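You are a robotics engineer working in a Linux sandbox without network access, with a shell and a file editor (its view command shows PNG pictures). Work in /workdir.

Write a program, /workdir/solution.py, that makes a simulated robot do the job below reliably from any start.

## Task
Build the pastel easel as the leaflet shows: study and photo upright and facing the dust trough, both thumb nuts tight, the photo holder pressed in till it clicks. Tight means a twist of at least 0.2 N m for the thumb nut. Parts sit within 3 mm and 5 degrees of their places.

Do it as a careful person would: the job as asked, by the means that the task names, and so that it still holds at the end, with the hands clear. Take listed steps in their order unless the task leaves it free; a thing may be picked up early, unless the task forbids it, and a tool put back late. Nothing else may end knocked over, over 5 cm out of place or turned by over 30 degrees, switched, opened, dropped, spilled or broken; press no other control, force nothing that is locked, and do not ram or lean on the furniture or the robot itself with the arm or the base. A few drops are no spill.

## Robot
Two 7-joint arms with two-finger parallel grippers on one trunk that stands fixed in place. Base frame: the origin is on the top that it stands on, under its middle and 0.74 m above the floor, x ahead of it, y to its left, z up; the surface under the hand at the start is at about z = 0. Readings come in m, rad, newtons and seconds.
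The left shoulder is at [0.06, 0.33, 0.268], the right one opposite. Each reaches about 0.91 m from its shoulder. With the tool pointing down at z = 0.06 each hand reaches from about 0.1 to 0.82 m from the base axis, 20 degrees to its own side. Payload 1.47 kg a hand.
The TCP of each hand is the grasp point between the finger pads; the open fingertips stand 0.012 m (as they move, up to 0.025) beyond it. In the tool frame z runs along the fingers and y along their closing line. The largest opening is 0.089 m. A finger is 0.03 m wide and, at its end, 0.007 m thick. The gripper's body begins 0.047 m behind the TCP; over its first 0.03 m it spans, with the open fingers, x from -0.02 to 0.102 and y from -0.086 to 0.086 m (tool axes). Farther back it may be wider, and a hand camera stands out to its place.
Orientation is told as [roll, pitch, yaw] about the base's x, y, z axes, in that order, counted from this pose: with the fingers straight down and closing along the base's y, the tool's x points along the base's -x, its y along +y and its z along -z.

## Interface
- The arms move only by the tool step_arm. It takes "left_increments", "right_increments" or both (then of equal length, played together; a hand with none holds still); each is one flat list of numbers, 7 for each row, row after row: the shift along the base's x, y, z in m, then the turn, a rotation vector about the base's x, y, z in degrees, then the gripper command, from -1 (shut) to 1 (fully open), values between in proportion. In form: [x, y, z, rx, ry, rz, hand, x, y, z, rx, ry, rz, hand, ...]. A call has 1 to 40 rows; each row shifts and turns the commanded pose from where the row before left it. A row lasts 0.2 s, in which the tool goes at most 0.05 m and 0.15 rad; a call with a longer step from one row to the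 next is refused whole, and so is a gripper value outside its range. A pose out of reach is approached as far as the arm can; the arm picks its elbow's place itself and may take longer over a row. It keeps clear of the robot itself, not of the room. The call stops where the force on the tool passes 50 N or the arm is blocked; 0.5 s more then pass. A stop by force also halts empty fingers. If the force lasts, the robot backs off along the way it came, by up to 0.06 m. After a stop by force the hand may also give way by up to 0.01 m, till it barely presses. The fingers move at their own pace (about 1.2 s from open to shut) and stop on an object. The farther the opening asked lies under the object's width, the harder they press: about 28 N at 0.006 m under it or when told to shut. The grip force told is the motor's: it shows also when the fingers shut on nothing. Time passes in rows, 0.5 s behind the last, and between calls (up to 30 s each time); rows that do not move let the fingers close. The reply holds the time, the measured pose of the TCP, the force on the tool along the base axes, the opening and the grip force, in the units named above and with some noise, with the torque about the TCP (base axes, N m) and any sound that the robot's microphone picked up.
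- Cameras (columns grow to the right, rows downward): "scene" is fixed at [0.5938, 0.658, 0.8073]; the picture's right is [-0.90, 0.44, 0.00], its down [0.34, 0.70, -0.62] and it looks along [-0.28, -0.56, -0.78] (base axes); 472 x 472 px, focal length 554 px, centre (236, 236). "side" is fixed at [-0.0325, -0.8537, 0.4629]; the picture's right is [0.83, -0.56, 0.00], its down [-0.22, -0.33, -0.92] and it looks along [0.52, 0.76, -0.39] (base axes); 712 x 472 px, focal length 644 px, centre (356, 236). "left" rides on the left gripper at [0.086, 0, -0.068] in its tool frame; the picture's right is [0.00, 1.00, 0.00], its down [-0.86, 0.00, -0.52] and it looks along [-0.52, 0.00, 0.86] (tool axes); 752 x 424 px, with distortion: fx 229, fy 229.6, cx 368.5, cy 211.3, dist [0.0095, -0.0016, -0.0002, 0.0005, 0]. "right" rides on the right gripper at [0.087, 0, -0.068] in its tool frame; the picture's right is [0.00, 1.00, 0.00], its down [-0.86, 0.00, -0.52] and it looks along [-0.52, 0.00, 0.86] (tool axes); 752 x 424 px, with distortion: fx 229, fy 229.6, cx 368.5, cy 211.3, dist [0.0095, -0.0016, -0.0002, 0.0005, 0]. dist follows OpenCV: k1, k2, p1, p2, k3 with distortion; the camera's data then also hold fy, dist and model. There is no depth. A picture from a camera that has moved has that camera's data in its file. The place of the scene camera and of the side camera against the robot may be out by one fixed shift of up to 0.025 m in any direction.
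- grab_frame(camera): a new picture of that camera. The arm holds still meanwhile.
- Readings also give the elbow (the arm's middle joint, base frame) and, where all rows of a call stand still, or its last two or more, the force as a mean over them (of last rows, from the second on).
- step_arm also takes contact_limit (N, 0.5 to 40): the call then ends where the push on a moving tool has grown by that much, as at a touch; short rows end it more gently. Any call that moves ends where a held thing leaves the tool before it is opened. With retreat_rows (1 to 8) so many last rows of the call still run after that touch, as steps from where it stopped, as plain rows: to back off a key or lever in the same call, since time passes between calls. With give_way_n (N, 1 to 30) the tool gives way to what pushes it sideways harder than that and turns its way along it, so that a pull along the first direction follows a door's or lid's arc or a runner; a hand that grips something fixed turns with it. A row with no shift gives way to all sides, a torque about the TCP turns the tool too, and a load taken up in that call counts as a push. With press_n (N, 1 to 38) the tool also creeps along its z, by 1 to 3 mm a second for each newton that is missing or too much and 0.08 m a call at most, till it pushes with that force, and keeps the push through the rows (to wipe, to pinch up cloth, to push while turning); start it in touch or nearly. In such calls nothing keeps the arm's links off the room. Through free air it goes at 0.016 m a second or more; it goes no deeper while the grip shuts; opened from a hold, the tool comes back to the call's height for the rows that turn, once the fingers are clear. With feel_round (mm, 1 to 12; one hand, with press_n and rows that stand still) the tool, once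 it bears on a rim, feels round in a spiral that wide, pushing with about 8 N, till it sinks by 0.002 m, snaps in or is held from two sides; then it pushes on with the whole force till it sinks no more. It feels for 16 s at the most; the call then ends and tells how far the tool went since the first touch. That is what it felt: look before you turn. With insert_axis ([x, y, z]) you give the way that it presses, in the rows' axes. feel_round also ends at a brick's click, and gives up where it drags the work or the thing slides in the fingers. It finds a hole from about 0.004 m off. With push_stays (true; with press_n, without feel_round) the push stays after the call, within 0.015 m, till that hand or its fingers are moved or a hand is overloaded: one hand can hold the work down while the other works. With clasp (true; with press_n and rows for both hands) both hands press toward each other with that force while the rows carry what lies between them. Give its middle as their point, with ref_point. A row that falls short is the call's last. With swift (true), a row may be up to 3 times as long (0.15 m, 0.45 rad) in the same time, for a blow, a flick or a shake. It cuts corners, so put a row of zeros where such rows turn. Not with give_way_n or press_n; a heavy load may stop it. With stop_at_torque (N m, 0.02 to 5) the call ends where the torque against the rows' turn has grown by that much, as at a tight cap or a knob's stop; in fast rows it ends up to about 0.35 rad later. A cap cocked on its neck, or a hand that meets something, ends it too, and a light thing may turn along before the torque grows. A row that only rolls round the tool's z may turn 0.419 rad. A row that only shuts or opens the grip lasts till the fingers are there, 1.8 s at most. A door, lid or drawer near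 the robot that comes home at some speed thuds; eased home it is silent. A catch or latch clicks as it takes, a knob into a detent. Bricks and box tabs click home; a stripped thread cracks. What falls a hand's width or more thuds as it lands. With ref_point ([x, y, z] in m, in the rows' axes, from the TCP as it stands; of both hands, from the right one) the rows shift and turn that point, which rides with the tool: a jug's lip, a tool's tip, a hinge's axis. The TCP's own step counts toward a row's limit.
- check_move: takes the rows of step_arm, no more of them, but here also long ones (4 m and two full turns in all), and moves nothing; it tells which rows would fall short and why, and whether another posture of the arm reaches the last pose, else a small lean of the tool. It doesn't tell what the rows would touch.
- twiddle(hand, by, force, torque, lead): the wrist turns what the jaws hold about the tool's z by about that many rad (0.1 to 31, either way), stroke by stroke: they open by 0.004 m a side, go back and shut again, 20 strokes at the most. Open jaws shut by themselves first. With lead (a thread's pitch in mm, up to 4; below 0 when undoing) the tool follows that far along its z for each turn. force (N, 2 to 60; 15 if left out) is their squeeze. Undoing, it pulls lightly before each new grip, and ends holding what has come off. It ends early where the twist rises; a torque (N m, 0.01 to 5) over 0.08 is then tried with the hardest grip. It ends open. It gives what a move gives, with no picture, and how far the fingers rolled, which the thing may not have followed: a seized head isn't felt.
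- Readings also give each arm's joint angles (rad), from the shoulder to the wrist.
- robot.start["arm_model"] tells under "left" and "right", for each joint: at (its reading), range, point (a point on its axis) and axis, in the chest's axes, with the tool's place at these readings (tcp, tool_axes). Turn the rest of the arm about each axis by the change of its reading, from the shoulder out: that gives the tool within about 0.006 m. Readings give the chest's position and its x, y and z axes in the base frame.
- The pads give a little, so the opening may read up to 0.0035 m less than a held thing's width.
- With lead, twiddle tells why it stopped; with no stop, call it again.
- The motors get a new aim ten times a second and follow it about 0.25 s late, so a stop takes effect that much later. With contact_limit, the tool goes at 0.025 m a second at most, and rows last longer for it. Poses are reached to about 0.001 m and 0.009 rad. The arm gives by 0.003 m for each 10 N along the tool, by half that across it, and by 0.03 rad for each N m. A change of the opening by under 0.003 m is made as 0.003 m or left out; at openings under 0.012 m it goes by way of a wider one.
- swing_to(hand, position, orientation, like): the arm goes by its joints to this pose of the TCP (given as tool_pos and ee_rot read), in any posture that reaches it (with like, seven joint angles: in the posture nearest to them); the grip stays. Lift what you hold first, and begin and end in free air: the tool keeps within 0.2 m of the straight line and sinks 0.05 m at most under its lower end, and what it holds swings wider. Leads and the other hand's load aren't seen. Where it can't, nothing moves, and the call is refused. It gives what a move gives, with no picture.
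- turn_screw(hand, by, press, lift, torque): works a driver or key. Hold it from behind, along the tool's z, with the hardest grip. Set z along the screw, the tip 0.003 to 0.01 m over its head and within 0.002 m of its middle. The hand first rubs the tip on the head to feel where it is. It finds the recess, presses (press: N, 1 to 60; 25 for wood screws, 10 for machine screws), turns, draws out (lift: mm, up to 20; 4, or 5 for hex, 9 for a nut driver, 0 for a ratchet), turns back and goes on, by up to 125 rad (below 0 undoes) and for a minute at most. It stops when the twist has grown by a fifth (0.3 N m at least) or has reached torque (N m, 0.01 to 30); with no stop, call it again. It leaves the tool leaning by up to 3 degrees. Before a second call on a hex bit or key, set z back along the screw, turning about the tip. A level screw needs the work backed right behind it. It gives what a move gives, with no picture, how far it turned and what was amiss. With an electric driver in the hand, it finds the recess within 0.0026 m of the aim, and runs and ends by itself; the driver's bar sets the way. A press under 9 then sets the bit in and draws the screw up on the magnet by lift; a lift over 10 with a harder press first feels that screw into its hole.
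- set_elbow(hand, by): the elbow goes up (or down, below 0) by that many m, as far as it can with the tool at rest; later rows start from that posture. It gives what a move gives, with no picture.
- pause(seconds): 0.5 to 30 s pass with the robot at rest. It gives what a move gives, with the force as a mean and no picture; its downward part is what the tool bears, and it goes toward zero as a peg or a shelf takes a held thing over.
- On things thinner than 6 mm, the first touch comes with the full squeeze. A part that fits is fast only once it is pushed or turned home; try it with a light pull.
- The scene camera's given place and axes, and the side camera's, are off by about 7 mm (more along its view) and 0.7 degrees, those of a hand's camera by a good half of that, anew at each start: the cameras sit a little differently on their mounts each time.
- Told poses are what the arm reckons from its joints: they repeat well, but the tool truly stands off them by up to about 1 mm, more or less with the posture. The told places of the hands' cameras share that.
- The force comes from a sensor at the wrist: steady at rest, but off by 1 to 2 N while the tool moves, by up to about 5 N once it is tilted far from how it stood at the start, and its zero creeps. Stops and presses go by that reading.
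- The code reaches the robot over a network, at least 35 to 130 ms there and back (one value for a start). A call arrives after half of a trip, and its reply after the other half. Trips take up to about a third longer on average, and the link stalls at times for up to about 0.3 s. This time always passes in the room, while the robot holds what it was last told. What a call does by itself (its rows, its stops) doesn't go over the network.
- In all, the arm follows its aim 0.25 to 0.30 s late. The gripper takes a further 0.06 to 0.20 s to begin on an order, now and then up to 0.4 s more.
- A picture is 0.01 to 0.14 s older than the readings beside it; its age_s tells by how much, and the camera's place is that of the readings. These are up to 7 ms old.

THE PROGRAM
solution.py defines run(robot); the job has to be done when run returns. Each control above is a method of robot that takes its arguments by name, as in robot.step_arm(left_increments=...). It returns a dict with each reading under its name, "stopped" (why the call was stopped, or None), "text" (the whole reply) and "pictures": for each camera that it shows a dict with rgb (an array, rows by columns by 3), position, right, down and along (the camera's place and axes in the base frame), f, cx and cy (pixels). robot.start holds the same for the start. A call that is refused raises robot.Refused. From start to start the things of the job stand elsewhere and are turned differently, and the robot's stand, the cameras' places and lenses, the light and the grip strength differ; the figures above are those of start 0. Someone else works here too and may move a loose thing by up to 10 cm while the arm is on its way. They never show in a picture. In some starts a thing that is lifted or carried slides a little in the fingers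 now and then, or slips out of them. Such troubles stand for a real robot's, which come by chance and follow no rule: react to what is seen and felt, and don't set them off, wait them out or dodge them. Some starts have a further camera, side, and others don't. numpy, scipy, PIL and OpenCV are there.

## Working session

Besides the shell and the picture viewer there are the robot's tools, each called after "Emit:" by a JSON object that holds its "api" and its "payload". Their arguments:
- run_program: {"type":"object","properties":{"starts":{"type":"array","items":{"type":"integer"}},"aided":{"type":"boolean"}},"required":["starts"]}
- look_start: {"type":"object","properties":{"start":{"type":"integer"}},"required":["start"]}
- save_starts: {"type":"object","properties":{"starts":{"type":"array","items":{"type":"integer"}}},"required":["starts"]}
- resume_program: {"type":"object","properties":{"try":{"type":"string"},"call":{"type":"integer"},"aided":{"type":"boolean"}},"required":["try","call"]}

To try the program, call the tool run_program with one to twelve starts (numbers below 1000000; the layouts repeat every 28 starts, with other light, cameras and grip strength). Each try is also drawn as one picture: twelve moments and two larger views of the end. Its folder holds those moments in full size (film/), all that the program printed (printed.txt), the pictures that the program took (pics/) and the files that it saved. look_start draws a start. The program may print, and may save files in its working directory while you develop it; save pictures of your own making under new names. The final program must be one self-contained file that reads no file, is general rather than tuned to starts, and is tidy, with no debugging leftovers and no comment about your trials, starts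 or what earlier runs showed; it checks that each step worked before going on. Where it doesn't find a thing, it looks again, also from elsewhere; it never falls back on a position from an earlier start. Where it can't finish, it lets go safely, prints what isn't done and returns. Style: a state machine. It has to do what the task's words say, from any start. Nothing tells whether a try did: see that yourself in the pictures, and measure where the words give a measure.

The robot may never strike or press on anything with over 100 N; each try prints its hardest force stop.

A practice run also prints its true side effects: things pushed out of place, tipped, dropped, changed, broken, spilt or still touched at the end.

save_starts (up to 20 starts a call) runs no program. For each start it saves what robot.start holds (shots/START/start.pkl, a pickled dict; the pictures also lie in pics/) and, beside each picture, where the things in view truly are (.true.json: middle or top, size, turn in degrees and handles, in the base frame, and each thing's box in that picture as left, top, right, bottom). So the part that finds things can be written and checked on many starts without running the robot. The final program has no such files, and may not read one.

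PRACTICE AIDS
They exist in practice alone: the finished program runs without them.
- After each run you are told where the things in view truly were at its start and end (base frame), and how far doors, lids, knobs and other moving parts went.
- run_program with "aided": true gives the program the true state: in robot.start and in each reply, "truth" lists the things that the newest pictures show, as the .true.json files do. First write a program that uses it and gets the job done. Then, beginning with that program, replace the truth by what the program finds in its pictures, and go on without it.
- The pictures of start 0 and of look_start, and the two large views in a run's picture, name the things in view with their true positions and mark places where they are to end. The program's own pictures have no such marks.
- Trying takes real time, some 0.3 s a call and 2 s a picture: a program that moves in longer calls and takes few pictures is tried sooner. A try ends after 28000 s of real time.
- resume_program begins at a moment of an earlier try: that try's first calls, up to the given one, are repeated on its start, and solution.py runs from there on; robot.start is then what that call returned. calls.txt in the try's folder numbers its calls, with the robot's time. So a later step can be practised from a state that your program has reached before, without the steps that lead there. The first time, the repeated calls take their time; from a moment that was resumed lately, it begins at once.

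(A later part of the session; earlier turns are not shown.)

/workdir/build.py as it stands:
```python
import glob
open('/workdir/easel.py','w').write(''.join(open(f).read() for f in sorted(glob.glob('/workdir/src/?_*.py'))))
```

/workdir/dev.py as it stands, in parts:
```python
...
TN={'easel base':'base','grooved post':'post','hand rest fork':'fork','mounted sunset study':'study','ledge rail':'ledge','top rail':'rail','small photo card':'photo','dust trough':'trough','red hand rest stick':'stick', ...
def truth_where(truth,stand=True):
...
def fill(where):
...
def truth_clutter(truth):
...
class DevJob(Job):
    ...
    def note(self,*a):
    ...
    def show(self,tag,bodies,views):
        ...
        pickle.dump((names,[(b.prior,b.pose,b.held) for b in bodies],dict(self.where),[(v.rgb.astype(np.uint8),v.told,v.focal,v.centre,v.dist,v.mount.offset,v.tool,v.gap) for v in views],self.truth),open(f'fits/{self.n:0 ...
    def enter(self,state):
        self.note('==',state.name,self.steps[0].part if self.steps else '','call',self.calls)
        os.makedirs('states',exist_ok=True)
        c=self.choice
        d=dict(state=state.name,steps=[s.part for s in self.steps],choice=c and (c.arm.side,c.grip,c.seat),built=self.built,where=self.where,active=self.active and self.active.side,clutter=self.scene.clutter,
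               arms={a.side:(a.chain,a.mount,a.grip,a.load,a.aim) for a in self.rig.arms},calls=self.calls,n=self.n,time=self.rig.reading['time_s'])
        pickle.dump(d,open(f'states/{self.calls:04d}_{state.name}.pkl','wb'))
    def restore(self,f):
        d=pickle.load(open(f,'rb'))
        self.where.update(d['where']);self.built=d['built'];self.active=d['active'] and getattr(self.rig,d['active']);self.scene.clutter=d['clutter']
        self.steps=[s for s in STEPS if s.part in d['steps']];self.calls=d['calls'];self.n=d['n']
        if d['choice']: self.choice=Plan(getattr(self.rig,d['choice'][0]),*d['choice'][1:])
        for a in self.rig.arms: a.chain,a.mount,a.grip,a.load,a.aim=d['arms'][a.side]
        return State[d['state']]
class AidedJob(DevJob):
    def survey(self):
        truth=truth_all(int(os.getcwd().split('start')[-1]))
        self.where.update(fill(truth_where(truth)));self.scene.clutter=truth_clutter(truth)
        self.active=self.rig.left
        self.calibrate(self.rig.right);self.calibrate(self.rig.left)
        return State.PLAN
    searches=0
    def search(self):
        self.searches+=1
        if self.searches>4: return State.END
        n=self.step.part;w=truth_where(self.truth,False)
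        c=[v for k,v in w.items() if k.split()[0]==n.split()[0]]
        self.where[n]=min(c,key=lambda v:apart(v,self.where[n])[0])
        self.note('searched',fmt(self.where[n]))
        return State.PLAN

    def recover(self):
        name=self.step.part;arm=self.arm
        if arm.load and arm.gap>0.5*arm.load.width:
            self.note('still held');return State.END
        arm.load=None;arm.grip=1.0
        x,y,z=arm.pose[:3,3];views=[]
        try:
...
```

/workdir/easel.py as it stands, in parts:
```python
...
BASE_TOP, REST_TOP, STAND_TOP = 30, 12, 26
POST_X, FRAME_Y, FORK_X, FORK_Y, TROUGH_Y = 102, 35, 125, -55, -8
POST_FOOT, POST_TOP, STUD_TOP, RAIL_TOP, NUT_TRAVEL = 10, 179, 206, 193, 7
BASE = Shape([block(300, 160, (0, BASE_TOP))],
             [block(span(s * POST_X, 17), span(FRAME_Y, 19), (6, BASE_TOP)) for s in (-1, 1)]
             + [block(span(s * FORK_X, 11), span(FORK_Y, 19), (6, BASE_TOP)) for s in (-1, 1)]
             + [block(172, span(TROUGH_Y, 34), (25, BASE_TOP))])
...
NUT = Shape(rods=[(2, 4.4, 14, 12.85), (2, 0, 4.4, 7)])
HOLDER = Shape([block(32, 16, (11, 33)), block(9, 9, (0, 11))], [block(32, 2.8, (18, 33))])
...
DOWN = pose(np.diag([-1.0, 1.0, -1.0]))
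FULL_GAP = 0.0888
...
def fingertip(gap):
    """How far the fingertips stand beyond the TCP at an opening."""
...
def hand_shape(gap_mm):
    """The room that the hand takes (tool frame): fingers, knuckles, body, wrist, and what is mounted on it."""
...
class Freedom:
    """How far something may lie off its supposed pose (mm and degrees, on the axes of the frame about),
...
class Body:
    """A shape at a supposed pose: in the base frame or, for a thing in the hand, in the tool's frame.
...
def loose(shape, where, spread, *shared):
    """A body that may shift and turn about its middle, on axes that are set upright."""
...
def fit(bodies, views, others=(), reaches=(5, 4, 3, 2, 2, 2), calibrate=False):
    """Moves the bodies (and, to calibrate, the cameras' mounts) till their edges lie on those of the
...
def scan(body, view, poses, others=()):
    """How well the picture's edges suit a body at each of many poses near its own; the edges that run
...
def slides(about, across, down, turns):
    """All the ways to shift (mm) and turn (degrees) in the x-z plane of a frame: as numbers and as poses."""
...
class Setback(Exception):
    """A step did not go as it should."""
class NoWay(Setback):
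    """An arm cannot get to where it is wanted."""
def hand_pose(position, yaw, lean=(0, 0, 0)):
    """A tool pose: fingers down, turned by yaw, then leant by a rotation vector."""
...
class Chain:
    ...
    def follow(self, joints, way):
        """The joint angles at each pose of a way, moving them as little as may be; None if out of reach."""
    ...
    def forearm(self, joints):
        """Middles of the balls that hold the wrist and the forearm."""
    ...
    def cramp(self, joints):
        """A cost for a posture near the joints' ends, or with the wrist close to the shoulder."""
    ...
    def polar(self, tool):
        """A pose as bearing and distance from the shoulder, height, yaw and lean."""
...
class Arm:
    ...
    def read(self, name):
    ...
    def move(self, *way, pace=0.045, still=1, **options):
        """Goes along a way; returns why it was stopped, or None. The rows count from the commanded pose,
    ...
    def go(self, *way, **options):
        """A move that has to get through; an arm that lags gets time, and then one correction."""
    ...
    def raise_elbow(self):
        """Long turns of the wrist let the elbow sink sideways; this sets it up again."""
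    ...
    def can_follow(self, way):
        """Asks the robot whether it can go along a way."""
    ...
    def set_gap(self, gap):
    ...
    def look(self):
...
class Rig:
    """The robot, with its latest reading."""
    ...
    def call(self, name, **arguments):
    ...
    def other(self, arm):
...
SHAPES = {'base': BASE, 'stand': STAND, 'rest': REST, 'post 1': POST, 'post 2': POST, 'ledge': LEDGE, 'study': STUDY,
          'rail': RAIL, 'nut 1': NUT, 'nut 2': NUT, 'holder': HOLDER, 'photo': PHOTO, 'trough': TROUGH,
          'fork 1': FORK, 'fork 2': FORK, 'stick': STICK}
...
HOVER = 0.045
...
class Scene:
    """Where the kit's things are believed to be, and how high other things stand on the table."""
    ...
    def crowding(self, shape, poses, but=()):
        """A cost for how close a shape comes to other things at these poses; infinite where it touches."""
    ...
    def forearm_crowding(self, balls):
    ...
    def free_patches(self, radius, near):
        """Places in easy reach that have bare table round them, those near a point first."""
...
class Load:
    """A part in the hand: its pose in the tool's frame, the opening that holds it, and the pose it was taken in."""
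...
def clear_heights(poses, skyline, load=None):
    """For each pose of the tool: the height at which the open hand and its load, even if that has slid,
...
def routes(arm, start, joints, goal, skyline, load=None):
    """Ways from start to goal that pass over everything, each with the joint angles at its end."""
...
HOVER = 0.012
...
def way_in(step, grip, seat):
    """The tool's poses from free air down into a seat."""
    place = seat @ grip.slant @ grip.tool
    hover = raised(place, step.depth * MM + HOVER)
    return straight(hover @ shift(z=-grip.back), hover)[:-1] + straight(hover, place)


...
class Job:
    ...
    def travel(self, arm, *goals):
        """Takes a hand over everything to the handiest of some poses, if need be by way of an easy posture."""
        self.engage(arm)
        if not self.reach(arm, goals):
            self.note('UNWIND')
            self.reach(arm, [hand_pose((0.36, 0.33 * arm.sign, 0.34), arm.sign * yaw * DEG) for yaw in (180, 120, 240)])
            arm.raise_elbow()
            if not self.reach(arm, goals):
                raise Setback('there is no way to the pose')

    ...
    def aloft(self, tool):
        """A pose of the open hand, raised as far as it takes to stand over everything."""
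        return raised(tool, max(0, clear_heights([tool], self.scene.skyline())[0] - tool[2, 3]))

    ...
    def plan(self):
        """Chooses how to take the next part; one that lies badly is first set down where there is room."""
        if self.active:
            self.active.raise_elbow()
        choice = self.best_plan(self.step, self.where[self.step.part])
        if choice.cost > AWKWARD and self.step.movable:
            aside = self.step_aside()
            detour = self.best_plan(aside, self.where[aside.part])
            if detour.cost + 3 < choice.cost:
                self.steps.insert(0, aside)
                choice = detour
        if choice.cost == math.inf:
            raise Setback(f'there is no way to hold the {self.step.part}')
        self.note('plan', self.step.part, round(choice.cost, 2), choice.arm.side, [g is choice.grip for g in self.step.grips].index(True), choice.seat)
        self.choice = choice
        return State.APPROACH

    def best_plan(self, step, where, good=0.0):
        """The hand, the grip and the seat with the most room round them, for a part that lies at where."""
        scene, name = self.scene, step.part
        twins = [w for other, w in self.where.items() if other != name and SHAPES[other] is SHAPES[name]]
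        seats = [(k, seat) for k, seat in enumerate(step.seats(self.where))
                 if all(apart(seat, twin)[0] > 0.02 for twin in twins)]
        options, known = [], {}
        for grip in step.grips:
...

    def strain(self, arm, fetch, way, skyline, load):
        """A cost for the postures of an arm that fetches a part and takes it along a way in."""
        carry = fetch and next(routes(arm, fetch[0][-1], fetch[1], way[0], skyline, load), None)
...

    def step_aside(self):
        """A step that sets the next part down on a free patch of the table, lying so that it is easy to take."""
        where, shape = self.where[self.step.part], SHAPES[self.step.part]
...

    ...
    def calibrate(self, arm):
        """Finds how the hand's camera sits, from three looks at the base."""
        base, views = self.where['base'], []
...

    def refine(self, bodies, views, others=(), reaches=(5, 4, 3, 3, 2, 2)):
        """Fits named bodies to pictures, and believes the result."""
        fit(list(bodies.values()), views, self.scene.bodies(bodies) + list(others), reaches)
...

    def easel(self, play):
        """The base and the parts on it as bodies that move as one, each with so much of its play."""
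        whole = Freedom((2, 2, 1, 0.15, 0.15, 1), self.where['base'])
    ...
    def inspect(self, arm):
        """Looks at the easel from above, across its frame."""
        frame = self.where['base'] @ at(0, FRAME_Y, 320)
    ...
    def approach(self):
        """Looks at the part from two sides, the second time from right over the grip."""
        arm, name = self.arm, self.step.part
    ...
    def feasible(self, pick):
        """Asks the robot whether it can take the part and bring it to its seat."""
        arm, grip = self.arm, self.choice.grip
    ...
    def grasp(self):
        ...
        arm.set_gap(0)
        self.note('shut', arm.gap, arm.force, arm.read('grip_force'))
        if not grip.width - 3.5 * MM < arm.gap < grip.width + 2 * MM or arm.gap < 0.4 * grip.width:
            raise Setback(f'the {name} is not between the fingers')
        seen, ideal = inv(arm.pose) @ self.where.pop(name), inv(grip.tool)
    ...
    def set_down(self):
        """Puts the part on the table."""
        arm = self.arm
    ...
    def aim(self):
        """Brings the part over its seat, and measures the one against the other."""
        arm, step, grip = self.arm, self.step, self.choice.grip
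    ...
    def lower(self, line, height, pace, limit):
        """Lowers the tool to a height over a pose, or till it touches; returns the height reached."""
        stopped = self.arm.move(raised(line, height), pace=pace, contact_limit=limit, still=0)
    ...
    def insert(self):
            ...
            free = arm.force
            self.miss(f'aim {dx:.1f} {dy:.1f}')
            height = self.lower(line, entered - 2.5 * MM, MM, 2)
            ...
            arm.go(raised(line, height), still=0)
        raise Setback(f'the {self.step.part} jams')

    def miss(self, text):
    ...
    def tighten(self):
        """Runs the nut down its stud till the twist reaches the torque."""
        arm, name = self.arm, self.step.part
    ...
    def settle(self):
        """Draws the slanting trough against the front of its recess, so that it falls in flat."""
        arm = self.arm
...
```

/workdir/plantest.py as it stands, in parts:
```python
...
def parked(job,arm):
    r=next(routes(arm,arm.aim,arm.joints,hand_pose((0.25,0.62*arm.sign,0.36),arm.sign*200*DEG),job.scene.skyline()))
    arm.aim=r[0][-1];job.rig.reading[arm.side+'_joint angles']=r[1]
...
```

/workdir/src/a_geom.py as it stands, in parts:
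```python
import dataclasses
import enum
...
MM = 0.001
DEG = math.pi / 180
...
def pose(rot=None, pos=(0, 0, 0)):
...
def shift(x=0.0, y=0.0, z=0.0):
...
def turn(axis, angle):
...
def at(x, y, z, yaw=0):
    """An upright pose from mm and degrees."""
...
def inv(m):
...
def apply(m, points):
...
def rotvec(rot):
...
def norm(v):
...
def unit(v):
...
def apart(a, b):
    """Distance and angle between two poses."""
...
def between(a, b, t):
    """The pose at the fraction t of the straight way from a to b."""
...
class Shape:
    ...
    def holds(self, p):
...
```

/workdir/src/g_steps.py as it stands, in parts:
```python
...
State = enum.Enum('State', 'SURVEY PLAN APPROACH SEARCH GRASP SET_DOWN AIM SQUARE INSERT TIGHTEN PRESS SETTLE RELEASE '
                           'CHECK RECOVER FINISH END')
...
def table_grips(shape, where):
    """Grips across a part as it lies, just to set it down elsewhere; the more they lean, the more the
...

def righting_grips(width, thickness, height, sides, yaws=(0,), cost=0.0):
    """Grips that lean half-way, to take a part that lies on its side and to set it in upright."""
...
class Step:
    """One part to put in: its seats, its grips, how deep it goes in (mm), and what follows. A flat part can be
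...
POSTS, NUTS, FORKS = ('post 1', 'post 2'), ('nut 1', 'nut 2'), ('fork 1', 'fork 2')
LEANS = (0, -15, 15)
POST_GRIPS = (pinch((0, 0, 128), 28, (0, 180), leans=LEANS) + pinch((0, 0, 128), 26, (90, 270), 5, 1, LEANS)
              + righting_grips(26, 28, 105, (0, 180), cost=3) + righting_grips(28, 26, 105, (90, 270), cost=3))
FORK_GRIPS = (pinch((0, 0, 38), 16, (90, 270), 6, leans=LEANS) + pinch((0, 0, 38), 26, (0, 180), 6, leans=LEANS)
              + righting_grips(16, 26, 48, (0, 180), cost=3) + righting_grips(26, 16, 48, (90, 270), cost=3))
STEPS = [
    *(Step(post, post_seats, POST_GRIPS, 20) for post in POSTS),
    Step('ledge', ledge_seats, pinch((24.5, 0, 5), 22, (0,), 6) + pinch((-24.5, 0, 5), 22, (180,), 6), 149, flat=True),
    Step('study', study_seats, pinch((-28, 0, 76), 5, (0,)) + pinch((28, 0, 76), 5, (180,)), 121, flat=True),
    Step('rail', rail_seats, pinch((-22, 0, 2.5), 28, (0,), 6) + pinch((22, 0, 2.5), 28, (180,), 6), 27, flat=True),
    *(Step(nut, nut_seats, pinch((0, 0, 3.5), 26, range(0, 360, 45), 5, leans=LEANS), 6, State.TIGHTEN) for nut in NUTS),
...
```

```bash
cd /workdir && sed -i 's/sides, yaws=(0,), cost=0.0/sides, yaws=(180,), cost=0.0/; s/(0, 0, 128)/(0, 0, 131)/g; s/(0, 0, 38)/(0, 0, 34)/g; s/24.5, 0, 5)/24.5, 0, 7)/g' src/g_steps.py && cat > src/h_job.py <<'E'


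# ---------------------------------------------------------------- the job

AWKWARD = 5.5
MOST_SETBACKS = 8
GIVE = 0.3 * MM
FEELS = [[(0.0, 0.0)] + [(r * math.sin(a), r * math.cos(a)) for a in (np.arange(6) + start) * math.pi / 3]
         for r, start in ((1.3, 0), (2.4, 0.5), (2.8, 0))]
SURVEY = ((0.0, 90), (0.17, 90), (0.36, 90), (0.47, 250), (0.28, 250), (0.1, 240))


def raised(where, height):
    return shift(z=height) @ where


def straight(a, b, step=0.025):
    count = 1 + int(apart(a, b)[0] / step)
    return [between(a, b, k / count) for k in range(count + 1)]


def way_in(step, grip, seat):
    """The tool's poses from free air down into a seat."""
    place = seat @ grip.slant @ grip.tool
    hover = raised(place, step.depth * MM + HOVER)
    return straight(hover @ shift(z=-grip.back), hover)[:-1] + straight(hover, place)


@dataclasses.dataclass
class Plan:
    arm: Arm
    grip: Grip
    seat: int
    cost: float = math.inf

    @property
    def key(self):
        return self.arm.side, id(self.grip), self.seat


class Job:
    """The state machine: each state is a method that returns the next state, or raises a setback."""

    def __init__(self, robot):
        self.rig = Rig(robot)
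        self.scene = Scene(self.rig)
        self.where = self.scene.where
        self.steps, self.built = list(STEPS), []
        self.active = self.choice = None
        self.banned, self.setbacks, self.squarings = set(), 0, 0

    def run(self, state=State.SURVEY):
        while state is not State.END:
            self.enter(state)
            try:
                state = getattr(self, state.name.lower())()
            except (Setback, self.rig.robot.Refused) as setback:
                self.note('SETBACK', state.name, setback)
                self.setbacks += 1
                if isinstance(setback, NoWay) and self.choice:
                    self.banned.add(self.choice.key)
                state = {State.FINISH: State.END}.get(state, State.RECOVER if self.setbacks <= MOST_SETBACKS else State.FINISH)

    @property
    def step(self):
        return self.steps[0]

    @property
    def arm(self):
        return self.choice.arm

    @property
    def seat(self):
        return self.step.seats(self.where)[self.choice.seat]

    # ---- getting about

    def travel(self, arm, *goals):
        """Takes a hand over everything to the handiest of some poses, if need be by way of an easy posture.
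        The other arm is parked first."""
        if self.active not in (None, arm):
            self.park(self.active)
        self.active = arm
        if not self.reach(arm, goals):
            self.note('UNWIND')
            self.reach(arm, [hand_pose((0.36, 0.33 * arm.sign, 0.34), arm.sign * yaw * DEG) for yaw in (180, 120, 240)])
            arm.raise_elbow()
            if not self.reach(arm, goals):
                raise NoWay('there is no way to the pose')

    def reach(self, arm, goals):
        skyline = self.scene.skyline()
        searches = [routes(arm, arm.aim, arm.joints, goal, skyline, arm.load) for goal in goals]
        for batch in itertools.zip_longest(*searches):
            for way, _ in sorted(filter(None, batch), key=lambda r: len(r[0]) + 5 * arm.chain.cramp(r[1])):
                if arm.can_follow(way):
                    arm.go(*way, still=2)
                    return True
        return False

    def send_either(self, goals):
        """Takes the hand at work to one of some poses or, if it can't get there, the other hand."""
        arm = self.active or self.rig.left
        try:
            self.travel(arm, *goals)
        except NoWay:
            self.travel(self.rig.other(arm), *goals)
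        return self.active

    def park(self, arm):
        self.travel(arm, *(hand_pose((0.3, 0.74 * arm.sign, 0.36), arm.sign * yaw * DEG) for yaw in (200, 290)))
        arm.raise_elbow()
        self.active = None

    def aloft(self, tool):
        """A pose of the open hand, raised as far as it takes to stand over everything."""
        return raised(tool, max(0, clear_heights([tool], self.scene.skyline())[0] - tool[2, 3]))

    def lower(self, line, height, pace, limit):
        """Lowers the tool to a height over a pose, or till it touches; returns the height reached."""
        stopped = self.active.move(raised(line, height), pace=pace, contact_limit=limit, still=0)
        self.miss('touch' if stopped else 'free')
        return self.active.pose[2, 3] - line[2, 3]

    # ---- planning

    def plan(self):
        """Chooses how to take the next part; one that lies badly is first set down where there is room."""
        self.choice = None
        if self.active:
            self.active.raise_elbow()
        choice = self.best_plan(self.step, self.where[self.step.part])
        if choice.cost > AWKWARD and self.step.depth and (self.step.push_fit or choice.cost == math.inf):
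            aside = self.step_aside()
            detour = self.best_plan(aside, self.where[aside.part])
            if detour.cost + 3 < choice.cost:
                self.steps.insert(0, aside)
                choice = detour
        if choice.cost == math.inf:
            self.banned.clear()
            raise Setback(f'there is no way to hold the {self.step.part}')
        self.note('plan', self.step.part, round(choice.cost, 2), choice.arm.side, [g is choice.grip for g in self.step.grips].index(True), choice.seat)
        self.choice = choice
        return State.APPROACH

    def best_plan(self, step, where, good=0.0):
        """The hand, the grip and the seat with the most room round them, for a part that lies at where."""
        scene, name = self.scene, step.part
        twins = [w for other, w in self.where.items() if other != name and SHAPES[other] is SHAPES[name]]
        seats = [(k, seat) for k, seat in enumerate(step.seats(self.where))
                 if all(apart(seat, twin)[0] > 0.02 for twin in twins)]
        options, known = [], {}
        for grip in step.grips:
            hand, pick = hand_shape(round(grip.opening / MM)), where @ grip.tool
            cost = grip.cost + scene.crowding(hand, straight(raised(pick, 0.2), pick), [name]) if pick[2, 2] < -0.4 else math.inf
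            for k, seat in seats if cost < math.inf else ():
                way = way_in(step, grip, seat)
                key = (np.round(way[-1], 3) + 0.0).tobytes()
                if key not in known:
                    known[key] = scene.crowding(hand, way, [name])
                options += [(cost + known[key] + 20 * max(0, 0.02 - arm.sign * pick[1, 3]), Plan(arm, grip, k), way)
                            for arm in self.rig.arms]
        best, skyline, fetches = Plan(None, None, 0), scene.skyline(), {}
        for cost, option, way in sorted(options, key=lambda option: option[0]):
            if cost < best.cost - 0.3 and best.cost > good and option.key not in self.banned:
                arm, pick = option.arm, where @ option.grip.tool
                if option.key[:2] not in fetches:
                    fetches[option.key[:2]] = next(routes(arm, arm.aim, arm.joints, pick, skyline), None)
                option.cost = cost + self.strain(arm, fetches[option.key[:2]], way, skyline, Load(name, inv(option.grip.tool)))
                best = min(best, option, key=lambda plan: plan.cost)
        return best

    def strain(self, arm, fetch, way, skyline, load):
        """A cost for the postures of an arm that fetches a part and takes it along a way in."""
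        carry = fetch and next(routes(arm, fetch[0][-1], fetch[1], way[0], skyline, load), None)
        enter = carry and arm.chain.follow(carry[1], way)
        if not enter:
            return math.inf
        return (len(fetch[0]) + len(carry[0])) / 200 + sum(
            arm.chain.cramp(joints) + self.scene.forearm_crowding(arm.chain.forearm(joints))
            for joints in (fetch[1], carry[1], enter[-1]))

    def step_aside(self):
        """A step that sets the next part down on a free patch of the table, lying so that it is easy to take."""
        where, shape = self.where[self.step.part], SHAPES[self.step.part]
        middle = apply(where, shape.middle)
        lying = shift(-middle[0], -middle[1], -apply(where, shape.coarse)[:, 2].min()) @ where
        spots = []
        for x, y in itertools.islice(self.scene.free_patches(shape.radius, middle), 3):
            turned = (shift(x, y) @ turn(Z, yaw * DEG) @ lying for yaw in (0, 180, 90, 270, 45, 225, 135, 315))
            spots += itertools.islice((spot for spot in turned if self.best_plan(self.step, spot, 3).cost < 3), 2)
        return Step(self.step.part, lambda _: spots, table_grips(shape, where), 0, State.SET_DOWN)

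    def feasible(self, pick):
        """Asks the robot whether it can take the part and bring it to its seat."""
        arm, grip = self.arm, self.choice.grip
        way, down = way_in(self.step, grip, self.seat), arm.chain.follow(arm.joints, [pick])
        carries = routes(arm, pick, down[0], way[0], self.scene.skyline(), Load(self.step.part, inv(grip.tool))) if down else ()
        return any(arm.can_follow([pick] + carry + way) for carry, _ in carries)

    # ---- looking

    def sweep(self):
        """Pictures of the whole table, from both hands."""
        views = []
        for arm in self.rig.arms:
            arm.grip = 1.0
            arm.go(raised(arm.aim, max(0, 0.33 - arm.aim[2, 3])), still=0)
        self.active = self.active or self.rig.right
        for arm in self.rig.arms:
            for y, yaw in SURVEY:
                with contextlib.suppress(NoWay):
                    self.travel(arm, self.aloft(hand_pose((0.33, arm.sign * y, 0.33), arm.sign * yaw * DEG)))
                    views.append(arm.look())
        self.show('survey', [], views)
        return views

    def calibrate(self, arm):
        """Finds how the hand's camera sits, from three looks at the base."""
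        base, views = self.where['base'], []
        for angle in (60, 180, 300):
            self.travel(arm, hand_pose((*base[:2, 3], 0.235), arm.chain.polar(base)[0] + arm.sign * angle * DEG))
            views.append(arm.look())
        body = loose(BASE, base, (8, 8, 0.3, 0.05, 0.05, 2))
        fit([body], views, self.scene.bodies(['base']), (14, 14, 12, 10, 8, 6, 5, 4, 3, 2, 2, 2), calibrate=True)
        self.show('cal', [body], views)
        self.where['base'] = body.pose

    def refine(self, bodies, views, others=(), reaches=(5, 4, 3, 3, 2, 2)):
        """Fits named bodies to pictures, and believes the result."""
        fit(list(bodies.values()), views, self.scene.bodies(bodies) + list(others), reaches)
        self.show(' '.join(bodies), list(bodies.values()), views)
        self.where.update((name, body.pose) for name, body in bodies.items())
        return bodies

    def easel(self, play):
        """The base and the parts on it as bodies that move as one, each with so much of its play."""
        whole = Freedom((2, 2, 1, 0.15, 0.15, 1), self.where['base'])
        bodies = {'base': Body(BASE, self.where['base'], whole)}
        for name in self.built:
            where = self.where[name]
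            spread = (0.4, 0.4, 0.2, 0.6, 0.6, 2) if name in POSTS else (1, 1, 0.5, 0.5, 0.5, 0.7)
            bodies[name] = Body(SHAPES[name], where, Freedom(np.array(spread) * play, where), whole)
        return bodies

    def slide(self, views):
        """How the part has slid down and turned between the fingers, if the pictures show clearly that it has.
        After setbacks it is believed more readily and less readily in turn."""
        load, down = self.arm.load, -views[-1].tool[2, :3]
        shape, tip = SHAPES[load.name], fingertip(load.width)
        pads = shift(z=tip / 2) @ turn(Y, math.atan2(down[0], down[2]))
        deep = min(45, (tip - apply(load.taken, shape.coarse)[:, 2].min()) / MM)
        amounts, moves = slides(pads, np.arange(-2.4, 2.5, 0.8), np.arange(-1.6, deep, 0.8), np.arange(-20, 20.1, 0.5))
        scores = np.mean([scan(Body(shape, load.taken, held=True), view, moves @ load.taken) for view in views], 0)
        scores -= 0.004 * amounts[:, 0] ** 2 + 0.002 * np.abs(amounts[:, 2])
        gain = scores.max() - scores[(np.abs(amounts[:, 1:]) < (1.7, 1.1)).all(1)].max()
        margin = 0.08 * (1 + self.squarings) if self.step.flat else (0.06, 0.0, 0.2)[self.setbacks % 3]
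        self.note('   slide', amounts[scores.argmax()], f'gain {gain:.2f} of {scores.max():.2f}', 'SLID' * int(gain > margin))
        return moves[scores.argmax()] if gain > margin else None

    def held(self, view, slide=None):
        """The part in the hand, fitted to a picture."""
        load = self.arm.load
        spread, slide = ((0.8, 0.3, 0.4, 0.2, 0.25, 0.2), np.eye(4)) if slide is None else ((1, 0.3, 2, 0.2, 1, 0.2), slide)
        part = Body(SHAPES[load.name], slide @ load.taken, Freedom(spread, shift(z=fingertip(load.width) / 2)), held=True)
        fit([part], [view], reaches=(3, 3, 2, 2))
        self.show(load.name, [part], [view])
        return part

    # ---- taking a part

    def approach(self):
        """Looks at the part from two sides, the second time from right over the grip."""
        arm, name = self.arm, self.step.part
        shape, pick = SHAPES[name], self.where[name] @ self.choice.grip.tool
        out = (apply(self.where[name], shape.middle) - arm.chain.shoulder)[:2]
        x, y = arm.chain.shoulder[:2] + unit(out) * max(norm(out), 0.22)
        yaw = arm.chain.polar(pick)[3]
        arm.grip = 1.0
        self.travel(arm, *(self.aloft(hand_pose((x, y, pick[2, 3] + 0.09), yaw + s * 90 * DEG)) for s in (-1, 1)))
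        views = [arm.look()]
        self.travel(arm, self.aloft(raised(pick, 0.05)))
        views.append(arm.look())
        body = loose(shape, self.where[name], (3, 3, 0.5, 1.5, 1.5, 3))
        self.refine({name: body}, views, reaches=(7, 5, 4, 3, 2, 2))
        return State.GRASP if body.support > 0.3 else State.SEARCH

    def grasp(self):
        arm, grip, name = self.arm, self.choice.grip, self.step.part
        pick = self.where[name] @ grip.tool
        if not self.feasible(pick):
            self.note('BANNED')
            self.banned.add(self.choice.key)
            return State.PLAN
        arm.set_gap(grip.opening)
        arm.go(raised(pick, arm.aim[2, 3] - pick[2, 3]), still=0)
        arm.go(pick, pace=0.005, contact_limit=6)
        self.clamp()
        arm.go(raised(arm.aim, 0.03), pace=0.005, contact_limit=12)
        return State.AIM if self.step.depth else State.SET_DOWN

    def clamp(self):
        """Shuts the fingers on the part, which turns it square to them."""
        arm, grip, name = self.arm, self.choice.grip, self.step.part
        arm.set_gap(0)
        self.note('shut', arm.gap, arm.force, arm.read('grip_force'))
        if not max(grip.width - 3.5 * MM, 0.4 * grip.width) < arm.gap < grip.width + 2 * MM:
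            raise Setback(f'the {name} is not between the fingers')
        seen, ideal = inv(arm.pose) @ self.where.pop(name), inv(grip.tool)
        middle = apply(inv(seen), Z * fingertip(grip.width) / 2)
        slip = apply(seen, middle) - apply(ideal, middle)
        taken = shift(slip[0], 0, slip[2]) @ ideal
        arm.load = Load(name, taken, arm.gap, taken)

    def let_go(self, where):
        self.arm.set_gap(self.choice.grip.opening)
        self.arm.load = None
        self.where[self.step.part] = where

    def set_down(self):
        """Puts the part on the table."""
        arm = self.arm
        line = self.seat @ inv(arm.load.where)
        self.travel(arm, raised(line, HOVER))
        self.lower(line, -5 * MM, 3 * MM, 3)
        self.let_go(self.seat)
        arm.go(raised(arm.aim, 0.06), pace=0.02, still=0)
        self.steps.pop(0)
        self.banned.clear()
        return State.PLAN

    def square(self):
        """Stands a part that has slid on the front of the base, and grips it anew as it stands there."""
        arm, grip, name = self.arm, self.choice.grip, self.step.part
        self.squarings += 1
        spot = pose(self.seat[:3, :3], (self.where['base'] @ at(0, FORK_Y, BASE_TOP))[:3, 3])
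        self.travel(arm, raised(spot @ grip.tool, HOVER))
        self.lower(spot @ grip.tool, -2 * MM, 3 * MM, 5)
        for _ in range(2):
            self.let_go(spot)
            arm.go(spot @ grip.tool, pace=0.005, contact_limit=6)
            self.clamp()
            amounts, moves = slides(np.eye(4), np.arange(-25, 25, 0.3), 0, 0)
            taken, view = arm.load.taken, arm.look()
            best = (scan(Body(SHAPES[name], taken, held=True), view, moves @ taken) - 0.003 * np.abs(amounts[:, 0])).argmax()
            arm.load.where = arm.load.taken = moves[best] @ taken
            self.note('   squared', amounts[best])
            self.show(name, [Body(SHAPES[name], arm.load.taken, Freedom((1,) * 6), held=True)], [view])
            spot = arm.pose @ arm.load.taken
            if abs(amounts[best, 0]) < 2:
                break
        arm.go(raised(arm.aim, 0.03), pace=0.005, contact_limit=12)
        return State.AIM

    # ---- putting it in

    def aim(self):
        """Brings the part over its seat, and measures the one against the other."""
        arm, step, grip = self.arm, self.step, self.choice.grip
        self.travel(arm, way_in(step, grip, self.seat)[0])
        views = []
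        for height, options in ((HOVER, dict(pace=0.02)), (0.008, dict(pace=0.005, contact_limit=3))):
            arm.go(raised(self.seat @ grip.slant, step.depth * MM + height) @ inv(arm.load.where), still=2, **options)
            views.append(arm.look())
            slide = self.slide(views)
            if slide is not None and step.flat:
                return State.SQUARE
            part = self.held(views[-1], slide)
            arm.load.where = part.pose
            self.refine(self.easel(0.25), views[-1:], [part])
        return State.INSERT

    def feel_in(self):
        """Feels for the way into the seat; returns the tool's pose for the part seated along it, and the height over that."""
        arm, step, seat = self.arm, self.step, self.seat
        depth, limit = step.depth * MM, step.push_fit or 2
        entered = depth - (3 * MM if step.push_fit else min(4.5 * MM, 0.6 * depth))
        for dx, dy in FEELS[self.setbacks % len(FEELS)]:
            line = seat @ at(dx, dy, 0) @ self.choice.grip.slant @ inv(arm.load.where)
            arm.go(raised(line, depth + 3 * MM), pace=0.01, still=2)
            free = arm.force
            self.miss(f'aim {dx:.1f} {dy:.1f}')
            height = self.lower(line, entered - 2 * MM - limit * GIVE, MM, limit)
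            if height > entered:
                arm.go(raised(line, depth + 3 * MM), pace=0.005, still=0)
            if step.flat and self.slide([arm.look()]) is not None:
                break
            if height < entered:
                return line, height, free
        raise Setback(f'the {step.part} does not go in')

    def insert(self):
        """Lowers the part to its seat, yielding to what pushes it sideways."""
        arm = self.arm
        self.rig.clicked = False
        line, height, free = self.feel_in()
        if self.step.push_fit:
            arm.move(raised(line, height), still=0)
            return self.step.then
        jams = 0
        while jams < 5:
            goal = max(height - 0.04, 8 * MM) if height > 10 * MM else -4 * MM
            height = self.lower(line, goal, *((4 * MM, 5) if goal > 0 else (MM, 3)))
            if height < (6.5 if jams > 1 else 2.5) * MM:
                return self.step.then
            if height > goal + 1.5 * MM:
                jams += 1
                push = unit((arm.force - free) * [1, 1, 0]) * 0.8 * MM
                height += 3 * MM
            else:
                arm.move(still=2)
                push = np.clip((arm.force - free) * [1, 1, 0] / 6.7, -1, 1) * MM
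            self.note('    push', push / MM)
            line = shift(*push) @ line
            arm.go(raised(line, height), still=0)
        raise Setback(f'the {self.step.part} jams')

    def release(self):
        """Leaves the part in its seat."""
        seat = self.seat
        self.let_go(seat)
        self.built.append(self.step.part)
        self.arm.go(raised(self.arm.aim, 0.01), way_in(self.step, self.choice.grip, seat)[0], pace=0.02, still=0)
        return State.CHECK

    def settle(self):
        """Draws the slanting trough against the front of its recess, so that it falls in flat."""
        arm = self.arm
        arm.go(raised(arm.aim, 1.5 * MM))
        arm.move(shift(*self.where['base'][:3, 1] * -5 * MM) @ arm.aim, pace=MM, contact_limit=2, still=0)
        self.miss('settled')
        return State.RELEASE

    def tighten(self):
        """Runs the nut down its stud till the twist reaches the torque."""
        arm, name = self.arm, self.step.part
        centre = apply(arm.pose @ arm.load.where, NUT.middle)
        self.let_go(raised(self.seat, -NUT_TRAVEL * MM))
        self.built.append(name)
        start = hand_pose(centre + Z * (fingertip(self.choice.grip.width) - 3.5 * MM), arm.chain.polar(arm.aim)[3])
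        arm.go(start, pace=0.005)
        tight = False
        for _ in range(4):
            reply = self.rig.call('twiddle', hand=arm.side, by=31, force=15, torque=0.3, lead=1.0)
            arm.aim = arm.pose
            self.note('twiddle', [t for t in reply['text'].split('\n') if not t.startswith(('left_', 'right_', 'chest'))], arm.pose[:3, 3] - start[:3, 3])
            tight = 'torque asked for' in (reply['stopped'] or '')
            if tight or start[2, 3] - arm.pose[2, 3] > (NUT_TRAVEL + 2) * MM:
                break
        arm.grip = 2 * arm.gap / FULL_GAP - 1
        arm.go(raised(arm.aim, 0.04), pace=0.02, still=0)
        self.note('TIGHT', tight)
        return State.CHECK

    def press(self):
        """Lets go of the holder, and pushes it home with the shut fingertips till it clicks."""
        self.release()
        top = self.where[self.step.part] @ shift(z=HOLDER.hi[2])
        arm = self.send_either([raised(top @ at(0, 0, 0, yaw) @ DOWN, fingertip(0) + 0.025) for yaw in (0, 180, 90, 270)])
        line = raised(arm.aim, -0.025)
        arm.set_gap(0)
        for limit in (20, 40, 40):
            self.lower(line, -5 * MM - limit * GIVE, MM, limit)
            arm.go(raised(line, 0.012), pace=0.005, still=0)
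            if self.rig.clicked:
                break
        self.note('CLICKED', self.rig.clicked)
        return State.CHECK

    def check(self):
        """Looks at the easel from above, across its frame."""
        frame = self.where['base'] @ at(0, FRAME_Y, 320)
        for arm in self.rig.arms:
            arm.grip = 1.0
        arm = self.send_either([self.aloft(frame @ at(0, 0, 0, yaw) @ DOWN) for yaw in (90, 270)])
        body = self.refine(self.easel(1.0), [arm.look()])[self.step.part]
        rel = inv(self.seat) @ body.pose
        self.note('CHECK', self.step.part, round(body.support, 2), np.round(rel[:3, 3] / MM, 1), np.round(rotvec(rel) / DEG, 1))
        self.steps.pop(0)
        self.banned, self.setbacks, self.squarings, self.choice = set(), 0, 0, None
        return State.PLAN if self.steps else State.FINISH

    # ---- setbacks, and the end

    def recover(self):
        """Gets clear of things, and takes the step up again: with the part if it is still held, else by looking for it."""
        arm = self.active
        if arm and arm.holds():
            arm.go(raised(arm.aim, max(0, way_in(self.step, self.choice.grip, self.seat)[0][2, 3] - arm.aim[2, 3])),
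                   pace=0.005, contact_limit=15)
            return State.SQUARE if self.step.flat else State.AIM if self.step.depth else State.SET_DOWN
        if arm and arm.load:
            self.where[arm.load.name] = arm.pose @ arm.load.where
            arm.load = None
        if arm:
            arm.set_gap(max(arm.gap, self.choice.grip.opening if self.choice else FULL_GAP))
            arm.go(raised(arm.aim, 0.03), pace=0.005, still=0)
        if self.step.part in self.built:
            return State.CHECK
        return State.SEARCH

    def finish(self):
        if self.active:
            self.park(self.active)
        return State.END
E
sed -i 's/^import dataclasses/import contextlib\nimport dataclasses/' src/a_geom.py
python - <<'E'
def sub(f,a,b):
    s=open(f).read(); assert s.count(a)==1,(f,a,s.count(a)); open(f,'w').write(s.replace(a,b))
f='/workdir/dev.py'
sub(f,'''    def enter(self,state):''','''    def miss(self,text):
        arm=self.active
        if not arm.load: return self.note('  ',text,arm.pose[:3,3],arm.force)
        rel=inv(self.seat@self.choice.grip.slant)@arm.pose@arm.load.where
        self.note('  ',text,np.round(rel[:3,3]/MM,1),np.round(rotvec(rel)/DEG,1),arm.force,arm.read('ft_torque'),arm.gap)
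    def enter(self,state):''')
sub(f,"calls=self.calls,n=self.n,time","setbacks=self.setbacks,calls=self.calls,n=self.n,time")
sub(f,"self.n=d['n']\n","self.n=d['n'];self.setbacks=d.get('setbacks',0)\n")
sub(f,'''        self.where.update(fill(truth_where(truth)));self.scene.clutter=truth_clutter(truth)
        self.active=self.rig.left
''','''        self.sweep()
        self.where.update(fill(truth_where(truth)));self.scene.clutter=truth_clutter(truth)
''')
s=open(f).read(); s=s[:s.index('    searches=0')]+'''    def search(self):
        n=self.step.part;arm=self.active;arm.grip=1.0
        x,y,z=apply(self.where[n],SHAPES[n].middle);views=[];old=self.where.pop(n)
        for k in (0,1,2):
            with contextlib.suppress(NoWay):
                self.travel(arm,*(self.aloft(hand_pose((max(x,.27),y,0.29),arm.sign*(60+120*k+d)*DEG)) for d in (0,30)));views.append(arm.look())
        self.show('drop',[],views)
        c=[t for t in self.truth or [] if TN.get(t['name'])==n.split()[0]]
        for t in c: self.note('SEEN',t['name'],t['centre'],t['yaw'],t['tilt'],'expected',(x,y,z))
        if not c: return State.FINISH
        t=min(c,key=lambda t:norm(np.array(t['centre'])-(x,y,z)))
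        if t['tilt']>8 and n not in('holder','stick'): return State.FINISH
        self.where[n]=list(truth_where([t],False).values())[0]
        return State.PLAN
'''
open(f,'w').write(s)
sub('/workdir/plantest.py','(0.25,0.62*arm.sign,0.36)','(0.3,0.74*arm.sign,0.36)')
E
python build.py && (timeout 500 python plantest.py 0 1 3 5 > tmp/p1.txt 2>&1 & timeout 500 python plantest.py 16 20 24 26 > tmp/p2.txt 2>&1; wait; cat tmp/p1.txt tmp/p2.txt)
```

```text
0 post 1:0.16l0 post 2:0.2l0 ledge:1.83r1 study:0.4l0 rail:0.75r1 nut 1:1.14l0 nut 2:1.04l0 holder:0.17l0 [0.52 0.1 ] holder:1.01l1 photo:0.38l0 trough:2.57r12 fork 1:1.15l3 fork 2:1.43l8 stick:0.4r1 6s
1 post 1:0.28l0 post 2:0.18l0 ledge:1.86r1 study:0.39l1 rail:0.76r1 nut 1:1.06l0 nut 2:1.08l0 holder:2.49l2 photo:0.36l1 trough:2.56r12 fork 1:1.01l3 fork 2:0.25l3 stick:0.37r1 4s
3 post 1:0.24l0 post 2:0.16l0 ledge:1.93r0 study:0.48l0 rail:0.54r1 nut 1:1.02l0 nut 2:1.13l0 holder:2.68l2 photo:0.46l0 trough:2.56r13 fork 1:1.07l3 fork 2:0.53l3 stick:0.5r0 4s
5 post 1:0.18l0 post 2:1.23l2 ledge:1.82r1 study:0.46l0 rail:0.81r1 nut 1:1.05l0 nut 2:1.13l0 holder:4.33r3 photo:0.46l0 trough:2.9r1 fork 1:1.09l3 fork 2:0.23l3 stick:0.43r0 4s
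16 post 1:0.24l0 post 2:0.16l0 ledge:1.59r0 study:0.47l0 rail:0.84r1 nut 1:2.34l12 nut 2:1.93l0 holder:6.26l1 photo:0.47l0 trough:2.56r1 fork 1:1.02l3 fork 2:1.19l4 stick:0.43r1 9s
20 post 1:0.22l0 post 2:0.22l0 ledge:1.49r0 study:0.43l0 rail:0.51r1 nut 1:1.07l0 nut 2:1.08l0 holder:1.55l2 photo:0.4l0 trough:2.83r12 fork 1:1.35l7 fork 2:0.99l0 stick:0.37r1 4s
24 post 1:0.16l0 post 2:0.18l0 ledge:1.58r0 study:0.38l0 rail:4.3l0 nut 1:1.12l12 nut 2:1.05l6 holder:4.23l44 [0.53 0.41] holder:0.92l1 photo:0.36l0 trough:2.72r13 fork 1:0.97l3 fork 2:1.23l3 stick:0.47r0 7s
26 post 1:0.16l0 post 2:1.0l3 ledge:1.98l1 study:0.38l0 rail:0.72r1 nut 1:1.07l0 nut 2:1.02l0 holder:1.72l46 [0.51 0.33] holder:1.15l1 photo:0.34l0 trough:4.88l12 fork 1:1.03l0 fork 2:2.44l7 stick:0.49r0 6s
```

```bash
cd /workdir && cat > solution.py <<'E'
import sys; sys.path.insert(0,'/workdir')
from dev import *
def run(robot):
    job=AidedJob(robot)
    job.steps=[s for s in STEPS if 'nut' not in s.part]
    job.run()
E
```

```text
(no output)
```

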